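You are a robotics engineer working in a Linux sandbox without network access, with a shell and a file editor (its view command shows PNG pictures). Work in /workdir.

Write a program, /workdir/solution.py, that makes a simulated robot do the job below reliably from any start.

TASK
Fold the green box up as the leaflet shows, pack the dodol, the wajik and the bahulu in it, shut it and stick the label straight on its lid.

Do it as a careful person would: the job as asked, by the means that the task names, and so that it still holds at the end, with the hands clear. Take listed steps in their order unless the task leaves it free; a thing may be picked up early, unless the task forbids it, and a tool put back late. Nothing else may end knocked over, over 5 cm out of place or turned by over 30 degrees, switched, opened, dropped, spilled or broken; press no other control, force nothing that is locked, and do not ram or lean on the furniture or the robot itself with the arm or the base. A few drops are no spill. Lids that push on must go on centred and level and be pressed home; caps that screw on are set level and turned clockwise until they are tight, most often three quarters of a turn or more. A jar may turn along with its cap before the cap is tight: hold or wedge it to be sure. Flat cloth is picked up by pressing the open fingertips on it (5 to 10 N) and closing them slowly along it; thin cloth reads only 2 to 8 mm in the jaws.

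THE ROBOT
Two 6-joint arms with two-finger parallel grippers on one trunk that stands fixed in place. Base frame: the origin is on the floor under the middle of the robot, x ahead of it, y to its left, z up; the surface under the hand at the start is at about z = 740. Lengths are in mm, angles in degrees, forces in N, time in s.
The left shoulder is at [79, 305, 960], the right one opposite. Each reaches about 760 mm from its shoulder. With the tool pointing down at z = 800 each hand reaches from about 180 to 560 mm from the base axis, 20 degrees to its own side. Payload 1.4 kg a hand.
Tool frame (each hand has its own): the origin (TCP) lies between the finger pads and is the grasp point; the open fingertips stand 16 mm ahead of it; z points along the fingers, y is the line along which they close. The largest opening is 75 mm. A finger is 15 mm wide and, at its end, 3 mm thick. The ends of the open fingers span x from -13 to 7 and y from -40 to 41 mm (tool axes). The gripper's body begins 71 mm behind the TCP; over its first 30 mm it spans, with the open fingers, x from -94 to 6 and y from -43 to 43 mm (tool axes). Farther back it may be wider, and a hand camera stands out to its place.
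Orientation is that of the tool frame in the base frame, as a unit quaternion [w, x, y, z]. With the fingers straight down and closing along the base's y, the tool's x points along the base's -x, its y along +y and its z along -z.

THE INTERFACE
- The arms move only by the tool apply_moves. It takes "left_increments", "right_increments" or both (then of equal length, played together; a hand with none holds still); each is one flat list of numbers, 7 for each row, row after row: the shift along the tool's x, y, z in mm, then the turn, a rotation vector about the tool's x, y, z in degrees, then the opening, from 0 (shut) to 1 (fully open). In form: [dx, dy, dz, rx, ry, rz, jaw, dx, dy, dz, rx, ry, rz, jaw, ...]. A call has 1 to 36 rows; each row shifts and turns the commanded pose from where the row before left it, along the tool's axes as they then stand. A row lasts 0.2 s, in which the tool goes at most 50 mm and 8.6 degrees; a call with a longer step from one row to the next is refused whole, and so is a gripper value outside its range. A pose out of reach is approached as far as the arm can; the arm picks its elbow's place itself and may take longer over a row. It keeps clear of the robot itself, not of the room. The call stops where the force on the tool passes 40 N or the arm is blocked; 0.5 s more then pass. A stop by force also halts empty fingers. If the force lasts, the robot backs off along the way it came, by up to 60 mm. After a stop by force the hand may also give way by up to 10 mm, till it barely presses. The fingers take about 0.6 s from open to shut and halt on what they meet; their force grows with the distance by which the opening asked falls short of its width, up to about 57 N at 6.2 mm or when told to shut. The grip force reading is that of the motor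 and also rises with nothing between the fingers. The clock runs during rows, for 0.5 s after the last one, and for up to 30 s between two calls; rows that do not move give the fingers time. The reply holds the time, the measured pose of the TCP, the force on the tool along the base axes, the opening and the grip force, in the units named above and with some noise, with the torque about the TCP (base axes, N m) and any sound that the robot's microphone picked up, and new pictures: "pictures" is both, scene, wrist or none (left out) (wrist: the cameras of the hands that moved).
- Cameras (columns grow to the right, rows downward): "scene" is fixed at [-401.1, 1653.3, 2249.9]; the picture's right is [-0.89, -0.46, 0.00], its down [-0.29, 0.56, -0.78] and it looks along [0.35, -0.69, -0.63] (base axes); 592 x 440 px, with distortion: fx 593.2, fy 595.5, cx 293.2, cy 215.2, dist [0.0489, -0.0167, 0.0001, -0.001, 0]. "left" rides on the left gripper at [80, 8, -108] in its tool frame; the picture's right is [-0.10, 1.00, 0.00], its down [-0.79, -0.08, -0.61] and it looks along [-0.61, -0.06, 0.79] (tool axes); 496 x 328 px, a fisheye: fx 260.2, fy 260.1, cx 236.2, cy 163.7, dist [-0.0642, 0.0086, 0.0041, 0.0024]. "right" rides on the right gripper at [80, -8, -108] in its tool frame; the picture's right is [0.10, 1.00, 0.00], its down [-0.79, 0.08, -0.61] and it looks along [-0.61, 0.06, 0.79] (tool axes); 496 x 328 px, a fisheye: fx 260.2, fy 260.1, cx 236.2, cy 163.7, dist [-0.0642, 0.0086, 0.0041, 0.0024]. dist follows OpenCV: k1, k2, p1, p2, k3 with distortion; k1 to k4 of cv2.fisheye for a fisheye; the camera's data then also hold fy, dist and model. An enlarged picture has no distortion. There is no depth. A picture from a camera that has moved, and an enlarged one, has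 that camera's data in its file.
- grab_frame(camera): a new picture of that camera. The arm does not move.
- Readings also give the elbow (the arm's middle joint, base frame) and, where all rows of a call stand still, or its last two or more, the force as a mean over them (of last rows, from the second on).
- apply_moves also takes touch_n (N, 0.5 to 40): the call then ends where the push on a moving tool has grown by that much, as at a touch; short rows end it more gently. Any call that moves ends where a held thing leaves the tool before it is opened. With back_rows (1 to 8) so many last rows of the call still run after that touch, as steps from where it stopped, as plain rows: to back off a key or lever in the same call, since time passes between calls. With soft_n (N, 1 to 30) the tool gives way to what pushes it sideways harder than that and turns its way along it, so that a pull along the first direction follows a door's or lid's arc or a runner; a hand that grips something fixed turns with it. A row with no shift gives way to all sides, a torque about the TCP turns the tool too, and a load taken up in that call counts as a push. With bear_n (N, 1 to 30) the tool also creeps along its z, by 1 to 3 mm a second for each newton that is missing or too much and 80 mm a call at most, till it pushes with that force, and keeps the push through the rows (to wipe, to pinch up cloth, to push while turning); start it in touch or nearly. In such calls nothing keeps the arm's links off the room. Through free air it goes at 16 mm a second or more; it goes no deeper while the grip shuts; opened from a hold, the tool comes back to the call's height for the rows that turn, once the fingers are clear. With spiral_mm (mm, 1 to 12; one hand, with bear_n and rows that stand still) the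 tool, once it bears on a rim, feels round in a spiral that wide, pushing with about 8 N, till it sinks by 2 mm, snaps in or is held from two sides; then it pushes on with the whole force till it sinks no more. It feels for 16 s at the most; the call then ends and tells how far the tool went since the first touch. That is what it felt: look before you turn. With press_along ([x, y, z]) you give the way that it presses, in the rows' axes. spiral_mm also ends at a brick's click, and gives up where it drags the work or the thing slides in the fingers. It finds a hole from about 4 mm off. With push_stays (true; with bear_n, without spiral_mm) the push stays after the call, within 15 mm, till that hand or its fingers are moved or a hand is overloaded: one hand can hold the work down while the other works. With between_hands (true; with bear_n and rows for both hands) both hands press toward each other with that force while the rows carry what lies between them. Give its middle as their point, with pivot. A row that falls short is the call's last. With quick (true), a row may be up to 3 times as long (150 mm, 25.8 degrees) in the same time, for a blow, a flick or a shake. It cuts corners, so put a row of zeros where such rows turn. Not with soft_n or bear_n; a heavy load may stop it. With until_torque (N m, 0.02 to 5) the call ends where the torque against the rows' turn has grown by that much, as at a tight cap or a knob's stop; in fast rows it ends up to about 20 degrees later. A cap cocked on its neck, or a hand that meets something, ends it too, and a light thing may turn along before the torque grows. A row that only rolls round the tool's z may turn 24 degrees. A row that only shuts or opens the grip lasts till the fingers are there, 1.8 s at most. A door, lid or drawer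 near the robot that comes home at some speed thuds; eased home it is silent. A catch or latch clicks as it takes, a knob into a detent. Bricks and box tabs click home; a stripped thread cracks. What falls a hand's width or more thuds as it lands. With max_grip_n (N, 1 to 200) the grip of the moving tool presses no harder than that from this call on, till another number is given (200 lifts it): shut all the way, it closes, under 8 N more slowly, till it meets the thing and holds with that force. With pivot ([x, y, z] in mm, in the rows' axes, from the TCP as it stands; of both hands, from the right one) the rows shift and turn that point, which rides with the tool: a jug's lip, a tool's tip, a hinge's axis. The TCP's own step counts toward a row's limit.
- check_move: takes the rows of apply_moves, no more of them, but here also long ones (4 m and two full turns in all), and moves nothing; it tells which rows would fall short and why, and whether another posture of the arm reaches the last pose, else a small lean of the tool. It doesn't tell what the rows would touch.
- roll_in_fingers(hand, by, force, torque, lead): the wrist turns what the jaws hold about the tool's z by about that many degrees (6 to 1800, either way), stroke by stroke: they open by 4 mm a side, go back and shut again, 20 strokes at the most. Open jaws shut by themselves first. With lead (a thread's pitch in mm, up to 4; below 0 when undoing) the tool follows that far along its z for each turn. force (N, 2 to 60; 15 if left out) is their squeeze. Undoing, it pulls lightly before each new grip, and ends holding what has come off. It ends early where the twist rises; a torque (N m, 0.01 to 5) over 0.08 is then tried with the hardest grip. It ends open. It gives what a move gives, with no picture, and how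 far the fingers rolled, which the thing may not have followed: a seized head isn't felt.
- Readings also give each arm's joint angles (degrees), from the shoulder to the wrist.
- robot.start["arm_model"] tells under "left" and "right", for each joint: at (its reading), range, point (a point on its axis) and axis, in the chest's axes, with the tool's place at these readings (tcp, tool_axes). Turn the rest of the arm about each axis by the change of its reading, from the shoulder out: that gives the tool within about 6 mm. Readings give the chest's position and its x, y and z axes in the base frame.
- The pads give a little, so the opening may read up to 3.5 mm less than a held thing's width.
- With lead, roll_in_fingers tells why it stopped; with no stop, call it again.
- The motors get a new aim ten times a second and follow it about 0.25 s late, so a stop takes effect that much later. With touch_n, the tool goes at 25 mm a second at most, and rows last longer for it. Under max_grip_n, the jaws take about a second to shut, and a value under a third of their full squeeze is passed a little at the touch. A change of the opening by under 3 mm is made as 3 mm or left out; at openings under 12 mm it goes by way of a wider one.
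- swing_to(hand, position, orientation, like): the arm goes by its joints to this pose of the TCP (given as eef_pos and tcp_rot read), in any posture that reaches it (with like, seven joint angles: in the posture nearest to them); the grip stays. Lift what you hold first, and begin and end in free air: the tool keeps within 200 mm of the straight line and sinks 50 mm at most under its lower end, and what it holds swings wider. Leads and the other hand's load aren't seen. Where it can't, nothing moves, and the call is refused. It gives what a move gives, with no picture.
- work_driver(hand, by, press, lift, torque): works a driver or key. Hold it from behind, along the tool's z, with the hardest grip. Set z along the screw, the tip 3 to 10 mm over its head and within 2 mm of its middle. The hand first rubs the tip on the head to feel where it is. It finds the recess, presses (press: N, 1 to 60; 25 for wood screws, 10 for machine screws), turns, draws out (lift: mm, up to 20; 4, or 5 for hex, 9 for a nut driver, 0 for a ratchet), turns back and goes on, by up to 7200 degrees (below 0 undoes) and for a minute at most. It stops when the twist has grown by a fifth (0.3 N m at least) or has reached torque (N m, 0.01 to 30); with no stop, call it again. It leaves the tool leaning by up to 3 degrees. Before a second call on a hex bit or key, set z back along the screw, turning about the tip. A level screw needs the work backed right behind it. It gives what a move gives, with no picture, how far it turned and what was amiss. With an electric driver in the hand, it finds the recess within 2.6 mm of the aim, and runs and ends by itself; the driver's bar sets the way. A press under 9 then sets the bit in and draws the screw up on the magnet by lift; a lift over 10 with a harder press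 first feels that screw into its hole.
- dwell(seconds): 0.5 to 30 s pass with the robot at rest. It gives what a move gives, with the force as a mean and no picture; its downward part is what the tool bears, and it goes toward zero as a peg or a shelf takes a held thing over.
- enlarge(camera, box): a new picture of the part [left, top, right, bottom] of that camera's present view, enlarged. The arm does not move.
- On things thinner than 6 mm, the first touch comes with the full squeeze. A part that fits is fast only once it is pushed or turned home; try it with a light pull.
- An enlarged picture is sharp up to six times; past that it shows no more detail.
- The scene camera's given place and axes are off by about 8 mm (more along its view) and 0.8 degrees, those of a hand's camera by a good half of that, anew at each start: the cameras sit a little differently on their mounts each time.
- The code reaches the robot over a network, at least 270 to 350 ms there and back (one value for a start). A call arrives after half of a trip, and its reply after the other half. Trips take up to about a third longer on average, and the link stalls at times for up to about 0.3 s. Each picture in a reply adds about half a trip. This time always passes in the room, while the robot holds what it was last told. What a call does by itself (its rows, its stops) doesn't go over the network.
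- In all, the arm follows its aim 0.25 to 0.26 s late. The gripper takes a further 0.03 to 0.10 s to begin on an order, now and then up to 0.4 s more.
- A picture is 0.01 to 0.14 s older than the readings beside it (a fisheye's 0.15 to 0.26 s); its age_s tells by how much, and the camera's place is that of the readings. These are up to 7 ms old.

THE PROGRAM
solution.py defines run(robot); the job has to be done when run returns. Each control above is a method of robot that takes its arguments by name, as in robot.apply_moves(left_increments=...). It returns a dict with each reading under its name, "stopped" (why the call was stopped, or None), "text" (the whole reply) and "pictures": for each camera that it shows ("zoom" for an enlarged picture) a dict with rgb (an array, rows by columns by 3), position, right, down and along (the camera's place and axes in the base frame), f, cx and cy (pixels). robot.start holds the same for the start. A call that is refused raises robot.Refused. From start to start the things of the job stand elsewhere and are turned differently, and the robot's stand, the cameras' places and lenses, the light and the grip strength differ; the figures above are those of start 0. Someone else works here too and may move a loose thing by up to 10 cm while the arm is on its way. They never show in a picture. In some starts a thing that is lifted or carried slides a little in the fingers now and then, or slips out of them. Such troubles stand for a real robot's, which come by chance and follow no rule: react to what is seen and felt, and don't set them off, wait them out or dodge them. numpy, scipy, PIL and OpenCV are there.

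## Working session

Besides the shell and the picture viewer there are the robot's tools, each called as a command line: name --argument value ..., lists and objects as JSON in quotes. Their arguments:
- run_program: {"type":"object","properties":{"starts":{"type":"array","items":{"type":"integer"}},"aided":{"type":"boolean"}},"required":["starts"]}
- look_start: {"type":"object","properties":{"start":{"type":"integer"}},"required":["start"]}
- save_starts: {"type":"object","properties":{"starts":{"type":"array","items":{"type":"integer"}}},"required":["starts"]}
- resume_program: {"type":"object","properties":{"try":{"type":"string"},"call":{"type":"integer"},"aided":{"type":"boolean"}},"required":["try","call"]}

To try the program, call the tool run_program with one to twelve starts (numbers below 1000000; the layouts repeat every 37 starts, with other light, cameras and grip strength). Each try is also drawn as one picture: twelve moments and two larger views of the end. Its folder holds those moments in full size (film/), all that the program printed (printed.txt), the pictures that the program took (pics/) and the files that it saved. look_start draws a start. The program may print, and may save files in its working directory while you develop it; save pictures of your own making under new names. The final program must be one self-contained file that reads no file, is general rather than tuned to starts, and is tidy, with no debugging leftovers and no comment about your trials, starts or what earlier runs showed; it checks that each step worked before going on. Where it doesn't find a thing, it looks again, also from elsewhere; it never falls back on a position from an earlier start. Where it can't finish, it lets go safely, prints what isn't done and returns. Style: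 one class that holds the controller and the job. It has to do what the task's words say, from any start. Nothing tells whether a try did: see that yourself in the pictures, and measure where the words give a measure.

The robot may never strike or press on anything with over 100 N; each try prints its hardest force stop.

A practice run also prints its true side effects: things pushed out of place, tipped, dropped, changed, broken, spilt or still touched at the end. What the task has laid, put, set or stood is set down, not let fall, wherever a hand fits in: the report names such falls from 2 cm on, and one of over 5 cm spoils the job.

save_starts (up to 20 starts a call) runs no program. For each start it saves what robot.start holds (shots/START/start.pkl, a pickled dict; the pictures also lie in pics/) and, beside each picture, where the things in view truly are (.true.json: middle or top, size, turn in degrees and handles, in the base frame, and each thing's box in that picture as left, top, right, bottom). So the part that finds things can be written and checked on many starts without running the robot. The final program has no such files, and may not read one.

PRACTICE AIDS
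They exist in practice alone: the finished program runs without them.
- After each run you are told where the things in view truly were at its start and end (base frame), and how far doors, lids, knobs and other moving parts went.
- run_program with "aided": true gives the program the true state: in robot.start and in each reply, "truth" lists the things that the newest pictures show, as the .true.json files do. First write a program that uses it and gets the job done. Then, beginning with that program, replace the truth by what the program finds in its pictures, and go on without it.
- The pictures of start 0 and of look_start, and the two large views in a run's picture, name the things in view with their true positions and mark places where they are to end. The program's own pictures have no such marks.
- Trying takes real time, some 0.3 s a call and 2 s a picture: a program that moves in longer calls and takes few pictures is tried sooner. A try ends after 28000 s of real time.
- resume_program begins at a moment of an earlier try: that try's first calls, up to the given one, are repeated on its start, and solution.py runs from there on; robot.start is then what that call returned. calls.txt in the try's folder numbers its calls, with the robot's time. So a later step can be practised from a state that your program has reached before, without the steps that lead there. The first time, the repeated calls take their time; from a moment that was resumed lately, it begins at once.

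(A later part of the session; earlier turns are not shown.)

```bash
cd /workdir; cat src/40_fold.py
```

```text
    # ---------------------------------------------------------------- folding

    @staticmethod
    def set_by(rest, angle, seconds=0):
        """Where a crease rests after it has been held at an angle."""
        slack = YIELD * np.exp(-seconds / CREEP)
        return min(rest, SET_SHARE * (angle + slack)) if angle < -slack else max(rest, SET_SHARE * (angle - slack))

    def moment(self, name, angle, rest=None):
        """The moment (N mm) that holds a crease at an angle."""
        return CREASE * self.panels[name].length * (angle - self.set_by(self.angles[name] if rest is None else rest, angle))

    def flap_angle(self, name):
        return self.angles[name] + (self.angles[name.replace("inner", "top")] if "inner" in name else 0)

    @staticmethod
    def flap_at(name, angle):
        """The crease angles that turn a flap. An inner wall turns about two creases."""
        top = angle ** 3 / 180 ** 2 / 2
        return {name: angle - top, name.replace("inner", "top"): top} if "inner" in name else {name: angle}

    def ears(self, name):
        return [child for child, panel in self.panels.items() if panel.parent == name and "ear" in child]

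    def kin(self, name):
        """The panels that fingers may touch when they take a flap."""
        return [name, self.panels[name].parent, *self.ears(name)]

    def lever_step(self, name, top):
        """One finger presses on a flat flap's crease, the other takes its edge, and the hand tips it up."""
        panel, (length, spots) = self.panels[name], FLAPS[name]
        spot, flip, lean = choices(spots, (1, -1), (0, 8, -8))
        crease, x = panel.hinge + panel.axis * spot[:, None] + Z * HALF_CARD, panel.axis * flip[:, None]
        turns = aimed(-Z * cos(lean[:, None]) + x * sin(lean[:, None]), x)
        outward = np.sign(turns[:, :, 1] @ panel.way)
        rest = max(self.flap_angle(name), 0)
        depth = length * sin(rest)

        def on(angle, along, up=0, jaw=None, share=1.0, **more):
            heel = along * (np.exp(1j * np.radians(angle)) if along > 0 else 1)
            span = length * np.exp(1j * np.radians(angle)) - heel
            jaw = jaw or np.sqrt(abs(span) ** 2 - depth ** 2)
            tilt = np.degrees(np.angle(span) - np.arcsin(depth / abs(span))) - 3
            at = np.c_[-6.3 * np.sign(lean), -outward * jaw / 2, 0 * lean]
            goal = placed(spin(panel.axis, tilt) @ turns, crease + panel.way * heel.real + Z * (heel.imag + up), at)
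            return to(goal, jaw=jaw, at=at * (1, share, 1), angles={name: angle}, **more)

        start, share = length * cos(rest) + 6.5 - OPEN, self.random.uniform(0.5, 0.75)
        lift = [on(rest + top * t, min(start + 2.5, -3) * (1 - t)) for t in np.linspace(0, 1, 7)[1:]]
        step = self.step(
            "lever " + name, self.lever, abs(lean) / 1.5, self.kin(name),
            above=[on(rest, start, 50, OPEN)], near=[on(rest, start, 9, OPEN)],
            press=[on(rest, start, 0, OPEN, 0.2, force=-3 * Z, rows=2), to(rows=2),
                   on(rest, start, 0, OPEN, share, force=-LEVER_PRESS * Z, rows=2), on(rest, start + 2.5, share=share, rows=4)],
            lift=lift, leave=[on(rest + top, -6, 0, OPEN, force=0 * Z, rows=2), on(rest + top / 2, -8, 8, OPEN), on(rest + 8, start, 60, OPEN)])
        step.phases["lift"] = [dict(way, jaw=0) for way in [dict(step.phases["press"][-1], rows=2), *lift]]
        step.seconds = 10 * (top < 40)
        step.after, step.disturbs = {name: self.set_by(rest, rest + top, step.seconds)}, self.ears(name)
        return step

    def lever(self, job):
        self.begin(job)
        self.play(job, "near")
        self.settle(job.hand)
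        self.play(job, "press", max_grip_n=200)
        self.play(job, "lift", max_grip_n=self.random.uniform(9, 12.5))
        if job.step.seconds:
            self.wait(job.step.seconds)
        self.play(job, "leave", max_grip_n=200)

    def pinch_ways(self, name, spots, leans, angle=90.0, depth=30.0, held=False):
        """Waypoints that close a hand on a raised flap and stand it at an angle; the grip on it; the costs."""
        panel, rest = self.panels[name], self.flap_angle(name)
        length = FLAPS[name][0]
        spot, flip, lean = choices(spots, (1, -1), leans)
        x = panel.axis * flip[:, None]
        turns = aimed(-panel.way * cos(lean[:, None]) + x * sin(lean[:, None]), x)
        outward = -np.sign(turns[:, 2, 1])
        frame = self.folded(self.flap_at(name, angle))[name]

        def at_edge(a, deep, jaw, clear=0, **more):
            edge = carry(self.folded(self.flap_at(name, a))[name], panel.hinge + panel.way * length + panel.axis * spot[:, None])
            at = np.c_[-6.3 * np.sign(lean), outward * (jaw / 2 - clear), 0 * lean]
            goal = placed(frame[:3, :3] @ turns, edge - frame[:3, :3] @ panel.way * deep, at)
            low = 2 - goal[:, 2, 3] + abs(goal[:, 2, 1]) * jaw / 2 + abs(goal[:, 2, 0]) * 6.3
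            return to(goal @ shift(np.outer(np.maximum(low, 0) / goal[:, 2, 2].clip(max=-0.3), Z)), jaw=jaw,
                      angles=self.flap_at(name, a), **more)

        if rest < angle - 22:
            depth = min(depth, length * sin(rest))
            stages = np.linspace(rest, angle, 2 + int((angle - rest) / 11))[:-1]
            spans = depth / np.tan(np.radians(stages + 90 - angle))
            wide = min(spans[0] + 28, OPEN)
            ways = [at_edge(rest, deep, wide, 12) for deep in (-22, depth)]
            ways += [at_edge(a, depth, min(span + 4, wide - 8), -1.5, force=-PINCH_PRESS * Z, rows=2) for a, span in zip(stages, spans)]
        else:
            slant = depth * np.tan(np.radians(min(rest - angle, 55)))
            ways = [at_edge(rest, deep, 36 + abs(slant), 18 + max(slant, 0)) for deep in (-22, depth)]
        ways += [at_edge(angle, depth, 0, rows=3), to(force=-PINCH_PRESS * Z * (not held), rows=2)]
        return ways, inv(frame) @ ways[-2]["goal"], abs(lean) / 5 + abs(angle - 90) / 8

    def pinch(self, job):
        self.play(job, "pinch", max_grip_n=200)
        if self.width(job.hand) > 4:
            self.await_jaws(job.hand)
        if not 0.8 < self.width(job.hand) < 6 + 7 * ("outer" in job.step.title):
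            raise Snag("the flap is not in the fingers")
        planned = self.arms[job.hand].goal
        off = self.where(job.hand)[:3, 3] - planned[:3, 3]
        job.place, job.slip = shift(off * (1, 1, 0)) @ job.place, shift(planned[2, :3] * off[2])

    def letting_go(self, name, grip, angles):
        frame = self.folded(angles)[name]
        along = frame[:3, :3] @ self.panels[name].way
        return [to(frame @ grip, jaw=0, angles=angles, force=0 * Z), to(jaw=34, rows=2), to(shift(along * 55) @ frame @ grip)]

    def fold_step(self, name, peak, seconds, angle):
        """A hand pinches a raised flap and bends it over, against the table."""
        ways, grip, costs = self.pinch_ways(name, FLAPS[name][1], (0, 15, -15, 30, -30, 42, -42), angle)
        rest = self.set_by(self.flap_angle(name), peak - 15 * ("inner" in name), seconds)

        def at(a):
            angles = self.flap_at(name, a)
            frame = self.folded(angles)[name]
            moment = self.moment(name, angles[name]) * (a > rest)
            hinge = carry(inv(grip), self.panels[name].hinge + self.panels[name].axis * (grip[:, :3, 3] @ self.panels[name].axis)[:, None, None])
            lever = (inv(frame @ grip)[:, :3, :3] @ self.panels[name].way) * -moment / PINCH_PRESS
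            return to(frame @ grip, jaw=0, angles=angles, force=-PINCH_PRESS * Z, at=hinge[:, 0] + lever)

        loose = max(min(angle, rest + 35), rest)
        step = self.step(
            f"fold {name} from {angle} to {peak}", self.fold, costs, self.kin(name), above=ways[:1], pinch=ways[1:],
            over=[at(a) for a in np.linspace(angle, peak, 2 + int((peak - angle) / 14))[1:]],
            back=[at(a) for a in np.linspace(peak, loose, 2 + int((peak - loose) / 20))[1:]],
            leave=self.letting_go(name, grip, self.flap_at(name, loose)))
        step.seconds, step.after = seconds, self.flap_at(name, rest)
        step.disturbs = self.ears(name)
        return step

    def fold(self, job):
        self.begin(job)
        self.pinch(job)
        self.play(job, "over")
        if job.step.seconds:
            self.settle(job.hand, times=1, within=4)
            self.wait(job.step.seconds)
        self.play(job, "back")
        self.play(job, "leave")

    def handles(self):
        """Grips on the standing flaps, by which the box can be slid."""
        steps = []
        for name, (_, spots) in FLAPS.items():
            parent = self.folded()[self.panels[name].line[-2 - ("inner" in name)]]
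            if self.flap_angle(name) > 30 and parent[2, 2] > cos(12):
                for angle in (90, 70) if self.flap_angle(name) < 70 else (90,):
                    ways, grip, costs = self.pinch_ways(name, spots, (0, 17, -17, 32, -32), angle)
                    steps.append(self.step("slide by " + name, self.slide, costs, self.kin(name), above=ways[:1], pinch=ways[1:],
                                           leave=self.letting_go(name, grip, self.flap_at(name, angle))))
                    steps[-1].after = self.flap_at(name, self.set_by(self.flap_angle(name), angle, 8))
        return steps + [self.wall_handle(side) for side in HANDS if self.flap_angle(side + " inner") > 170]

    def wall_handle(self, side):
        y, flip, lean = choices((0, 24, -24), (1, -1), (0, 17, -17, 32, -32))
        x = Y * flip[:, None]
        goals = pose(aimed(-Z * cos(lean[:, None]) + x * sin(lean[:, None]), x), np.c_[0 * y - 95 * SIDE[side], y, 0 * y + 42])
        return self.step(f"slide by {side} outer", self.slide, abs(lean) / 5 + abs(y) / 12, self.side_wall(side),
                         above=[to(shift(0, 0, 48) @ goals, jaw=36)],
                         pinch=[to(goals), to(jaw=0, rows=3), to(force=-PINCH_PRESS * Z, rows=2)],
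                         leave=[to(force=0 * Z), to(jaw=34, rows=2), to(shift(0, 0, 55) @ goals)])

    def side_wall(self, side):
        return [name for name in self.panels if side in name and "wing" not in name]

    def against(self, name, angles, turns, points):
        """Poses in which shut fingers lie against the outer face of a panel, and how far they had to give way."""
        panel, frame = self.panels[name], self.folded(angles)[name]
        goals = pose(turns, carry(frame, points))
        balls, radii = carry(inv(frame) @ goals, self.fingers[:, :3]), self.fingers[:, 3]
        inside = (balls[..., :2] @ panel.normals.T < panel.limits + radii[:, None]).all(-1)
        depth = np.where(inside, balls[..., 2] + radii, 0).max(-1)
        goals = shift(-frame[:3, 2] * depth[:, None]) @ goals
        goals[:, 2, 3] = np.maximum(goals[:, 2, 3], 8)
        return goals, depth

    def push_step(self, name, peak, seconds):
        """Shut fingers push a standing flap over, while the other hand holds the box."""
        panel, rest = self.panels[name], self.angles[name]
        if "ear" in name:
            radius, spots = 38, (86 * np.sign(panel.outline[0, 1]) * panel.axis[1],)
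        else:
            radius, spots = FLAPS[name][0] - 16, FLAPS[name][1]
        turns, tilts = uprights((14, 28, 40))
        k, spot, follow = choices(range(len(turns)), spots, (0, 0.45) if "ear" in name else (0,))
        axis = self.folded()[name][:3, :3] @ panel.axis
        points = (panel.hinge + panel.way * radius + panel.axis * spot[:, None]) * (1, 1, 0)
        after = self.set_by(rest, peak, seconds)
        depths = []

        def at(a, clear=0, up=0, share=None):
            goals, depth = self.against(name, {name: a}, spin(axis, follow * (a - peak)) @ turns[k], points)
            normal = self.folded({name: a})[name][:3, 2]
            depths.append(depth)
            force = self.moment(name, a) if share is None else self.moment(name, peak) * share
            return to(shift(Z * up - unit(normal * (1, 1, 0.01)) * clear) @ goals, jaw=0, angles={name: a}, force=normal * force / radius)

        start, angles = [at(rest, 14, 65), at(rest, 14)], np.linspace(rest, peak, 10)
        over = [at(a) for a in angles]
        step = self.step(
            "push " + name, self.push, tilts[k] / 5 + np.max(depths, 0) / 3, (name,), True, above=start[:1],
            over=start[1:] + over,
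            leave=[at(after + (peak - after) * t, share=t) for t in (0.66, 0.33, 0)] + [at(after - 4, 8, share=0), at(after - 4, 8, 65, 0)])
        step.holds, step.after = dict(over=seconds), {name: after}
        return step

    def push(self, job):
        self.begin(job)
        self.hold(job)
        self.bend(job)

    def linked(self, name, grip, angles, rests, press=0.0):
        """A waypoint for a hand that holds a panel and bends the parallel creases that lead to it."""
        frames, axis = self.folded(angles), self.panels[name].axis
        rests.update({k: self.set_by(rest, angles[k]) for k, rest in rests.items()})
        hinges = np.array([carry(frames[k], self.panels[k].hinge) for k in rests])
        moments = np.array([self.moment(k, angles[k], rest) for k, rest in rests.items()])
        levers, goal = np.cross(axis, hinges[-1] - hinges), frames[name] @ grip
        force = np.linalg.solve(levers.T @ levers + 150 * np.eye(3), levers.T @ (moments - moments[-1]) - 150 * press * Z)
        point = hinges[-1] + np.cross(force, axis) * moments[-1] / max(force @ force, 4) + axis * (goal[:, :3, 3] @ axis)[:, None]
        return to(goal, jaw=0, angles=angles, force=force, at=carry(inv(goal), point[:, None])[:, 0])

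    def tuck_step(self, title, slope, routes):
        """A hand takes the tuck and by it bends the back wall and the lid.

        A route is a time to hold and its stops: the angles of back wall and lid, and how steeply the tuck stands.
        """
        rests = {name: self.angles[name] for name in ("back", "lid", "tuck")}
        here = np.array([rests["back"], rests["lid"], slope])

        def angles(back, lid, slope):
            return {"back": back, "lid": lid, "tuck": slope - back - lid}

        def through(seconds, *stops):
            nonlocal here
            stops = np.array([here, *stops])
            here = stops[-1]
            ways = [self.linked("tuck", grip, angles(*stop), rests) for a, b in zip(stops, stops[1:])
                    for stop in np.linspace(a, b, 2 + int(norm(b - a) / 26))[1:]]
            rests.update({name: self.set_by(rest, angles(*here)[name], seconds) for name, rest in rests.items()})
            return ways

        ways, grip, costs = self.pinch_ways("tuck", (0, 28, -28, 52, -52), (0, 14, -14, 28, -28), angles(*here)["tuck"], 34, True)
        phases = {name: through(*route) for name, route in routes.items()}
        after = {name: rests[name] for name in ("back", "lid")}
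        leave = through(0, (*after.values(), np.clip(sum(rests.values()), slope - 10, slope + 20)))
        step = self.step(title, self.bend_by_pinch, costs + abs(slope - 90) / 8, ("tuck",), True, above=ways[:1], pinch=ways[1:],
                         **phases, leave=leave + self.letting_go("tuck", grip, angles(*here)))
        step.after, step.disturbs = after, ["tuck", *self.ears("back")]
        step.holds = {name: route[0] for name, route in routes.items()}
        return step

    def lid_step(self, slope):
        """Pushes the tuck along the table, so that back wall and lid buckle up and the lid is bent backward."""
        routes = dict(lift=(4, (62, 6, slope + 15)), down=(0, (12, -12, slope), (26, -40, slope))) if self.angles["lid"] > -20 else {}
        return self.tuck_step("lid back", slope, dict(routes, over=(10, (58, -87, slope), (86, -119, slope))))

    def back_step(self, slope, high):
        """Bends the back wall over the floor, with the lid for a strut."""
        return self.tuck_step("back wall", slope, dict(over=(WALL_TIME, (100, -58, (slope + high) / 2), (126, -62, high), (143, -68, high))))

    def bend_by_pinch(self, job):
        self.begin(job)
        self.hold(job)
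        self.pinch(job)
        self.bend(job)

    def raise_step(self, side, slope):
        """A hand pinches an inner wall and stands its outer wall up."""
        name, outer = side + " inner", side + " outer"
        ways, grip, costs = self.pinch_ways(name, (0, 22, -22), (0, 15, -15, 30, -30))
        fold = self.flap_angle(name)

        def at(a, top):
            return {outer: a, **self.flap_at(name, top - a)}

        rests = {k: self.angles[k] for k in (outer, name)}
        over = [self.linked(name, grip, at(92 * t, 90 + (slope - 90) * t), rests, PINCH_PRESS) for t in np.linspace(0, 1, 8)[1:]]
        rest = self.set_by(0, 92, 4)
        step = self.step(
            "raise " + side, self.bend_by_pinch, costs + (120 - slope) / 3, (name,), True, above=ways[:1], pinch=ways[1:],
            over=over, leave=self.letting_go(name, grip, at(rest + 4, min(rest + fold, slope))))
        step.holds, step.after = dict(over=4), {outer: rest}
        return step

    def roll_step(self, side, deep):
        """One finger rolls the inner wall in, the other backs the outer wall, and both squeeze the tabs home."""
        name, outer = side + " inner", side + " outer"
        panel, fold, start = self.panels[name], self.flap_angle(name), self.angles[outer]
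        spot, flip, lean, tilt = choices((0, 12, -12, 24, -24), (1, -1), (0, 12, -12, 24, -24), (25, 15))
        x = panel.axis * flip[:, None]
        turns = aimed(-Z * cos(lean[:, None]) + x * sin(lean[:, None]), x)
        inward = -np.sign(turns[:, :, 1] @ panel.way)

        def at(a, bent, radius, jaw, share, force, clear=0, up=0, **more):
            angles = {outer: a, **self.flap_at(name, bent)}
            frame = self.folded(angles)[name]
            point = carry(frame, (panel.hinge + panel.way * radius + panel.axis * spot[:, None]) * (1, 1, 0))
            tip = np.c_[-6.3 * np.sign(lean), inward * (jaw / 2 + 2.7 * (a + bent < 170)), 0 * lean]
            goal = placed(spin(panel.axis, -tilt * share) @ turns, point + panel.way * clear + Z * up, tip)
            return to(goal, jaw=jaw, angles=angles, at=tip, force=frame[:3, 2] * force * 0.4 * (1 if jaw > 50 else Z), **more)

        step = self.step(
            "roll " + side, self.roll, abs(lean) / 4 + abs(spot) / 7 + (25 - tilt) / 3, self.side_wall(side), True,
            above=[at(start, fold, 38, 66, 1, 0, 14, 45)],
            over=[at(start, fold, 38, 66, 1, 0, 14), at((start + 80) / 2, fold + 8, 38, 66, 1, 1.5), at(80, max(fold + 16, 60), 38, 66, 1, 2.5),
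                  at(85, max(fold + 20, 80), 38, 66, 1, 4), at(88, 100, 38, 66, 1, 5)],
            down=[at(90, 104, 38, 46, 1, 5, rows=3), at(90, 120, 38, 43, 0.6, 5, rows=2), at(90, 136, 40, 37, 0.3, 5, rows=2),
                  at(90, 152, 40, 28, 0, 5, rows=2), at(90, 166, (40 + deep) / 2, 20, 0, 4, rows=2), at(90, 174, deep, 14, 0, 2, rows=2)],
            squeeze=[at(90, 180, deep, 10, 0, 0), to(jaw=0, force=-4 * Z, rows=4)],
            leave=[to(jaw=30, force=0 * Z, rows=2), at(90, 180, deep, 30, 0, 0, -10, 75)])
        step.after = {outer: 90, **self.flap_at(name, 180)}
        step.mishaps = [{outer: a, side + " top": top, name: 92} for a, top in ((57, 12), (75, 30))]
        return step

    def roll(self, job):
        self.begin(job)
        self.hold(job)
        for phase in ("over", "down", "squeeze", "leave"):
            self.play(job, phase, max_grip_n=200)
        self.end(job)

    def flap_steps(self, name, enough, peak=0, seconds=0):
        """The steps, each with its rank, that bring a flap nearer to standing."""
        angle = self.flap_angle(name)
        if angle > enough:
            return []
        if angle < 13:
            return [(rank, self.lever_step, name, top) for rank, top in ((2, 48), (4, 38), (12, 28))]
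        if angle < 38:
            return [(rank, self.fold_step, name, top, seconds * (top == peak), start)
                    for rank, start, top in ((0, 70, peak), (1, 70, 105), (1.5, 60, 95), (7, 90, peak), (8, 84, 95))]
        return [(0, self.fold_step, name, peak, seconds, start) for start in (90, 72)] + [(1, self.push_step, name, peak, seconds)]

    def folding_steps(self):
        """The steps that can come next, each with its rank. There are none once the tray stands."""
        a, steps = self.angles, []

        def inners(enough):
            return [step for h in HANDS if a[h + " outer"] < 20 for step in self.flap_steps(h + " inner", enough, 115, 0)]

        if a["back"] < 13:
            steps = inners(35) + self.flap_steps("front", 79, 142, WALL_TIME) + self.flap_steps("tuck", 70, 140, FLAP_TIME)
            steps += [step for h in HANDS for step in self.flap_steps(h + " wing", 82, 150, FLAP_TIME)]
        if all(a[h + " outer"] < 20 for h in HANDS):
            if not steps and a["lid"] > -45:
                steps = [(0, self.lid_step, slope) for slope in (90, 104, 78)]
            if not steps and a["back"] < 79:
                steps = [(0, self.back_step, *slopes) for slopes in ((84, 116), (100, 112), (70, 100), (84, 100))]
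            steps = steps or self.flap_steps("front", 79, 142, WALL_TIME)
        steps = steps or [(0, self.push_step, name, 143, 10) for name in a
                                        if "ear" in name and a[name] < 73 and a[name.split()[0] + " outer"] < 20]
        for side in HANDS if not steps else ():
            if a[side + " outer"] < 40:
                steps += [(0, self.raise_step, side, slope) for slope in (120, 100)]
            elif self.flap_angle(side + " inner") < 170:
                steps += [(0, self.roll_step, side, 48), (1, self.roll_step, side, 36)]
        return [(rank, make(*args)) for rank, make, *args in steps]

    def advance(self, steps, move=False):
        """Does the best of some steps that can be done. Where there is no good one, or if told to, it moves the box."""
        ranked = sorted(((rank + 3 * self.failures.get(step.title, 0), step) for rank, step in steps), key=lambda s: s[0])

        def first(steps):
            return next(filter(None, (self.arrange(step, self.box) for step in steps if not move)), None)

        safe = self.box_room(self.box[None])[0, -2:].min() > -20
        job = (safe and first(step for rank, step in ranked if rank < 10) or self.shift_for([step for rank, step in steps if rank < 10])
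               or first(step for rank, step in ranked))
        if not job:
            raise Snag("no step can be done with the box where it is")
        before = dict(self.angles)
        try:
            job.step.run(job)
        except Snag as snag:
            self.recover(snag)
        self.inspect(job.hand, job.step.after, job.step.disturbs, job.step.mishaps)
        if hasattr(job, "way"):
            self.failures = {}
        elif all(abs(self.angles[name] - before[name]) < 3 for name in job.step.after):
            self.failures[job.step.title] = self.failures.get(job.step.title, 0) + 1

    def fold_tray(self):
        steps = self.folding_steps()
        if steps:
            self.advance(steps)
        return not steps
```

```bash
cd /workdir; cat src/30_plan.py
```

```text
    # ---------------------------------------------------------------- choosing how to do a step

    def step(self, title, run, costs, touch=(), held=False, **phases):
        """A step in the box frame. Its waypoints hold one pose for each of its variants."""
        last = dict(force=np.zeros(3), at=np.zeros(3), angles={})
        for way in sum(phases.values(), []):
            way.update({k: v for k, v in last.items() if way.get(k) is None})
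            last = {k: way[k] for k in ("goal", "jaw", "force", "at", "angles")}
        ways = sum(phases.values(), [])
        ways = ways[:1] + [b for a, b in zip(ways, ways[1:]) if b["goal"] is not a["goal"] or b["jaw"] != a["jaw"]]
        s = SimpleNamespace(title=title, run=run, phases=phases, touch=touch, held=held, holders=None, variety=2 + 4 * held,
                            after={}, disturbs=(), mishaps=(), needs=(), spots=None, hold=HOLD, held_from=0,
                            goals=np.stack([way["goal"] for way in ways], 1),
                            slabs=[self.slabs(way["angles"]) for way in ways],
                            jaws=np.tile([float(way["jaw"]) for way in ways], (len(costs), 1)),
                            forces=np.array([way["force"] for way in ways], float),
                            at=np.stack([np.broadcast_to(way["at"], (len(costs), 3)) for way in ways], 1))
        s.gaps = {h: np.min([self.gap(self.hand_balls(h, s.goals[:, k], s.jaws[:, k]), slabs, touch)
                             for k, slabs in enumerate(s.slabs)], 0) for h in HANDS}
        s.costs = {h: costs - np.minimum(s.gaps[h], 8) for h in HANDS}
        return s

    def holders(self, step):
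        """The ways in which fingertips, shut or spread, can press the box to the table while a step is done."""
        if step.holders is None:
            spots = [(x, y, 2 * HALF_CARD) for x in (-135, -115, -80, -45, -15, 15, 45, 80, 115, 135) for y in (-40, -18, 18, 40)]
            spots += [(-SIDE[h] * 95, y, WALL + 2 * HALF_CARD) for h in HANDS for y in (-14, 6)
                      if self.flap_angle(h + " inner") > 165 and h + " outer" not in step.touch]
            spots = step.spots or spots
            grips = [(0, tilt, jaw) for tilt in (0, 14, -14, 27, -27) for jaw in (45, 70)] + [(0, 0, 0)]
            grips += [(tilt * sin(way), tilt * cos(way), 0) for tilt in (14, 28) for way in range(0, 360, 45)]
            spot, roll, grip = choices(range(len(spots)), range(0, 360, 30), range(len(grips)))
            places, tilts, jaws = np.array(spots)[spot], np.array(grips)[grip] * (1, 1, 0), np.array(grips)[grip, 2]
            at = np.c_[-6.3 * np.sign(tilts[:, 1].round()), 2.7 * np.sign(tilts[:, 0].round()), 0 * jaws]
            goals, on_top = placed(spin(Z, roll) @ spin(Y, 180) @ spin(tilts, -1.0), places, at), places[:, 2] > WALL
            span = abs(goals[:, :2, 1]) * jaws[:, None] / 2
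            left, right = (86 if any(h + " outer" in slabs for slabs in step.slabs) else 155 for h in HANDS)
            good = np.where(on_top, span[:, 0] < 1, ((places[:, :2] - span > (-left, -47)) & (places[:, :2] + span < (right, 47))).all(1))
            gaps = np.where(jaws == 0 if step.spots else good, 99.0, 0)
            slabs = {(name, slab[0].round().tobytes()): slab for s in step.slabs[::2] for name, slab in s.items()}
            for key in list(slabs)[::-1]:
                k = np.flatnonzero(gaps > 2)
                balls = self.hand_balls("left", shift(Z * 12 * on_top[k, None]) @ goals[k], jaws[k])
                gaps[k] = np.minimum(gaps[k], self.gap(balls, {key: slabs[key]}))
            good = gaps > 2
            costs = norm(tilts) / 5 * (1 + 2 * on_top) + 4 * on_top + abs(places[:, 1]) / 14 - np.minimum(gaps, 8)
            step.holders = SimpleNamespace(
                variety=8, touch=(), goals=np.stack([shift(0, 0, 35) @ goals, goals], 1)[good],
                slabs=[step.slabs[0], slabs], jaws=np.c_[jaws, jaws][good], forces=np.array([0 * Z, -step.hold * Z]),
                at=np.stack([at, at], 1)[good], gaps=dict.fromkeys(HANDS, gaps[good]), costs=dict.fromkeys(HANDS, costs[good]))
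        return step.holders

    def variants(self, step, h, place, margin, count, bias=None):
        """Some of the variants of a step that a hand can do with the box at a place, the best first."""
        index = np.flatnonzero(step.gaps[h] > 0)
        for keys in ([0], [len(step.forces) // 2, -1], slice(None)):
            if not len(index):
                return []
            q, spare = self.motor_angles(h, place @ step.goals[index][:, keys])
            good = (spare.min(1) > 2 + margin / 2) & (abs(np.diff(q, axis=1)).max((1, 2), initial=0) < 200)
            index, q, spare = index[good], q[good], spare[good].min(1)
        costs = step.costs[h][index] - np.minimum(spare, 10)
        ranks = costs + self.random.uniform(0, step.variety, len(costs))
        if bias is not None:
            ranks += bias[index]
        order, found = np.argsort(ranks), []
        for part in np.split(order, range(count, len(order), count))[:4]:
            if len(found) >= count / 2 or not len(part):
                break
            push = self.torques(self.arms[h], q[part], step.forces @ place[:3, :3].T, step.at[index[part]])
            body = self.body(h, q[part], step.jaws[index[part]], push)
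            room = self.room(body, step.touch).min(1)
            arm = carry(inv(place), body[:, :, 1, len(self.hand):])
            for k, slabs in enumerate(step.slabs):
                for frame, low, high in slabs.values():
                    room = np.minimum(room, box_distance(carry(inv(frame), arm[:, k]), low, high).min(1) - 42)
            found += [SimpleNamespace(step=step, hand=h, index=index[v], body=body[i], holder=None,
                                      cost=costs[v] - min(room[i], 15)) for i, v in enumerate(part) if room[i] > margin]
        return sorted(found, key=lambda job: job.cost)

    def arrange(self, step, place, margin=0):
        """The best way to do a step with the box at a place, or None. One of the steps that it needs must be possible too."""
        jobs = []
        for h in HANDS:
            found = self.variants(step, h, place, margin, 12)[:12]
            if found and step.held:
                spots = self.holders(step).goals[:, 1]
                twists = np.array([abs(np.cross(step.goals[job.index, :, :3, 3] - spots[:, None, :3, 3], step.forces)[..., 2]).max(1)
                                   for job in found])
                twists = np.maximum(twists - 4 * step.holders.jaws[:, 0], 0)
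                twists = twists / 25 + 199 * (twists > TWIST)
                middle = np.mean([job.body[:, 1, len(self.fingers):len(self.hand)] for job in found], (0, 1, 2))
                away = np.minimum(norm(carry(place @ spots, (-30, 0, -130)) - middle), 260)
                holders = [holder for bias in (twists.min(0) - away / 8, -away / 4)
                           for holder in self.variants(step.holders, OTHER[h], place, margin, 24, bias)[:24]]
                if not holders:
                    continue
                bodies = np.array([holder.body[1] for holder in holders])[:, None]
                for job, twist in zip(found, twists):
                    gaps = self.apart(job.body[step.held_from::3], bodies).min(1)
                    costs = (np.array([holder.cost + twist[holder.index] for holder in holders])
                             - np.minimum(gaps, 15) + 199 * (gaps < margin))
                    job.holder, job.cost = holders[costs.argmin()], job.cost + costs.min()
                found = [job for job in found if job.cost < 110 and self.apart(job.body[step.held_from:, None], job.holder.body).min() > margin]
            jobs += found
        if jobs and step.needs and not any(self.arrange(later, place, margin + 3) for later in step.needs):
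            return None
        return min(jobs, key=lambda job: job.cost, default=None)

    def prospects(self, step, places):
        """For many places of the box, the reach that the arms have to spare for a step at best."""
        best = np.full(len(places), -99.0)
        for h in HANDS:
            index = self.random.permutation(np.flatnonzero(step.gaps[h] > 0))[:30]
            k, v = choices(range(len(places)), index)
            spare, count = np.full(len(k), 99.0), len(step.forces)
            for key in (count * 2 // 3, 0, count // 2, count - 1):
                if len(k):
                    goals = places[k] @ step.goals[v, key]
                    trunk = box_distance(carry(goals, self.hand[-8:, :3]), *PLATE).min(-1) - 45
                    spare = np.min([spare, self.motor_angles(h, goals)[1], trunk], 0)
                    k, v, spare = k[spare > 4], v[spare > 4], spare[spare > 4]
            np.maximum.at(best, k, spare)
        return np.minimum(best, np.max([self.prospects(later, places) for later in step.needs], 0)) if step.needs else best

    # ---------------------------------------------------------------- doing a step

    def approach(self, job):
        job.place, job.slip, job.holding = self.box, np.eye(4), False
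        self.reach(job.hand, self.box @ job.step.goals[job.index, 0], job.step.jaws[job.index, 0], job.body)

    def begin(self, job):
        """Brings a hand to its step, with a last look at the box from where it is done."""
        h, planned, angles = job.hand, self.box, dict(self.angles)
        self.approach(job)
        view = self.shoot(h)
        fit = self.look(h, view=view)
        job.place = self.eye(view) @ inv(fit.eye) if fit else self.box
        if (norm(carry(job.place, self.edges.points) - carry(planned, self.edges.points)).max() > 25
                or any(abs(self.angles[name] - angles[name]) > 10 for name in job.step.after)):
            raise Snag("the box is not as it was")
        self.touched = True

    def hold(self, job):
        """Presses the box to the table with the other hand."""
        holder = job.holder
        above, goal = self.box @ holder.step.goals[holder.index]
        self.travel(holder.hand, above, holder.step.jaws[holder.index, 0])
        self.move({holder.hand: [shift(0, 0, 7) @ goal, to(goal, force=-3 * Z, at=holder.step.at[holder.index, 1], rows=2),
                                 to(force=-job.step.hold * Z, rows=2)]}, 15)
        job.holding = True

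    def play(self, job, phase, **options):
        """Does one phase of a step. The holder pushes back, and a pinching hand keeps the box from turning about it."""
        ways = [dict(way, goal=job.place @ way["goal"][job.index] @ job.slip, force=job.place[:3, :3] @ way["force"],
                     at=np.broadcast_to(way["at"], (len(way["goal"]), 3))[job.index]) for way in job.step.phases[phase]]
        plans = {job.hand: ways}
        if job.holding:
            spot = self.arms[job.holder.hand].goal[:3, 3]
            for way in ways if "pinch" in job.step.phases else ():
                way["twist"] = 0.75 * np.cross(spot - way["goal"][:3, 3], way["force"])[2]
            plans[job.holder.hand] = [to(force=-job.step.hold * Z - row[1][:3] * (0.5, 0.5, 0))
                                      for row in self.expand(job.hand, ways, 14)]
        self.move(plans, 14, **options)

    def bend(self, job):
        """Plays the phases that bend creases, holding where told, and lets go."""
        for phase, seconds in job.step.holds.items():
            self.play(job, phase)
            if seconds:
                self.settle(job.hand, within=2.5)
                self.wait(seconds)
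        self.play(job, "leave")
        self.end(job)

    def end(self, job):
        if job.holding:
            h = job.holder.hand
            self.move({h: [to(force=0 * Z, rows=2), shift(0, 0, 40) @ self.arms[h].goal]})

    def recover(self, snag):
        """Lets go after a step that went wrong and draws both hands back."""
        print("trying again:", snag)
        for h in HANDS:
            a = self.arms[h]
            if a.load:
                continue
            self.move({h: to(force=0 * Z, jaw=max(self.width(h), 30), rows=3)}, max_grip_n=200)
            self.resync(h)
            if a.goal[2, 3] < TABLE + 130:
                ways = [a.goal @ shift(0, 0, -50), shift(0, 0, 45) @ a.goal @ shift(0, 0, -30), shift(0, 0, 60) @ a.goal]
                spare = self.motor_angles(h, np.array(ways))[1]
                if spare.max() > 0:
                    self.move({h: ways[np.argmax(spare > 0)]}, 12)
        self.touched = True

    # ---------------------------------------------------------------- moving the box

    def box_room(self, places):
        """What the box has to spare from each thing about it and from the table's edge, at these places."""
        poses = np.array(list(self.folded().values()))[self.edges.panel]
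        points = (poses[:, :3, :3] @ self.edges.points[..., None])[..., 0] + poses[:, :3, 3]
        points = points[np.unique((points / 24).round(), axis=0, return_index=True)[1]]
        points = points[norm(np.maximum(abs(points[:, :2] - (0, 40)) - (70, 60), 0)) > 0].astype(np.float32)
        gaps = [box_distance(carry((inv(frame) @ places).astype(np.float32), points), *np.float32([low, high])).min(-1) - 12
                for frame, low, high in (*self.obstacles.values(), (np.eye(4), *PLATE))]
        floor = carry(places, np.c_[self.panels["floor"].outline, np.zeros(4)])
        weight = carry(places, points.mean(0))[..., 0]
        return np.stack([*gaps, floor[..., 0].min(-1) - self.table_edge - 5, weight - self.table_edge - 80], -1)

    def slide_map(self):
        """A grid of places for the box, how far it has to slide to each, and each one's predecessor on the way."""
        middle = np.array([0, 50 * cos(min(self.angles["back"], 90)), 0])
        x, y, yaw = *carry(self.box, middle)[:2], heading(self.box)
        axes = (x + 20 * np.arange(-((x - 200) // 20), 1 + max(540 - x, 0) // 20),
                y + 20 * np.arange(-(max(y + 180, 0) // 20), 1 + max(180 - y, 0) // 20), yaw + 8.0 * np.arange(-16, 17))
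        grid = np.stack(choices(*axes), -1)
        places, start = planar(*grid.T) @ shift(-middle), norm(grid - (x, y, yaw)).argmin()
        room = np.vstack([self.box_room(part) for part in np.array_split(places, 12)])
        free = np.flatnonzero((room >= np.minimum(room[start] - 2, 0)).all(1))
        room = room[free].min(1)
        i, j = cKDTree(grid[free] / (20, 20, 8)).query_pairs(1.8, output_type="ndarray").T
        lengths = norm((grid[free[i]] - grid[free[j]]) * (1, 1, 2)) * (1 + np.clip(12 - room[i], 0, 30) / 12)
        far, before = dijkstra(coo_matrix((lengths, (i, j)), (len(free),) * 2), False, np.searchsorted(free, start), True)
        return places[free], far + 3 * np.clip(15 - room, 0, 30), before

    def slide_job(self, grips, way):
        """The best of some grips with which a hand can take the box along a way, or along most of it."""
        jobs = []
        for job in grips:
            h, grip = job.hand, job.step.goals[job.index, -2]
            q, spare = self.motor_angles(h, np.stack([way, shift(0, 0, 55) @ way]) @ grip)
            body = self.body(h, q[0], 40)
            jumps = abs(np.diff(q[0], axis=0, prepend=q[0, :1])).max(1)
            count = np.cumprod((spare.min(0) > 3) & (jumps < 100) & (self.room(body) > 0)).sum()
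            if count > 1:
                jobs.append(SimpleNamespace(**{**vars(job), "body": np.concatenate([job.body, body[:count]]), "way": way[:count]}))
                if count == len(way):
                    break
        return max(jobs, key=lambda job: len(job.way), default=None)

    def shift_for(self, steps):
        """A job that slides the box to where some of these steps can be done, or toward such a place."""
        grips = sorted((job for step in self.handles() for h in HANDS for job in self.variants(step, h, self.box, 0, 30)),
                       key=lambda job: job.cost)
        if not grips:
            return None
        places, far, before = self.slide_map()
        some = np.flatnonzero(np.isfinite(far) & (before >= 0))
        some = some[np.argsort(self.random.exponential(1, len(some)) * (far[some] + 100) ** 2)[:260]]
        if not len(some):
            return None
        spare = np.array([self.prospects(step, places[some]) for step in steps])
        aims = np.array([next(iter(step.after), step.title) for step in steps])
        worth = sum(np.where(spare[aims == aim].max(0) > 4, 120 + 4 * np.minimum(spare[aims == aim].max(0), 20), 0) for aim in set(aims))
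        jobs, tries = [], 0
        for k in np.argsort(far[some] - worth):
            hopeful = [step for step, margin in zip(steps, spare[:, k]) if margin > 4]
            tries += len(hopeful)
            if any(self.arrange(step, places[some[k]], 5) for step in hopeful):
                path = [some[k]]
                while before[path[0]] >= 0:
                    path.insert(0, before[path[0]])
                job = self.slide_job(grips, places[path])
                if job and len(job.way) == len(path):
                    return job
                jobs += [(len(path) - 1.3 * len(job.way), job)] if job else []
            if len(jobs) > 5 or tries > 150:
                break
        return min(jobs, key=lambda pair: pair[0])[1] if jobs else None

    def slide(self, job):
        self.begin(job)
        self.pinch(job)
        grip = job.step.phases["pinch"][-1]["goal"][job.index] @ job.slip
        self.move({job.hand: [to(place @ grip, force=-1.5 * Z) for place in job.way[1:]] + [to(rows=2)]}, 16)
        job.place = job.way[-1]
        self.box_places.append(np.r_[job.place[:2, 3], heading(job.place)])
        self.adjust()
        self.play(job, "leave")
```

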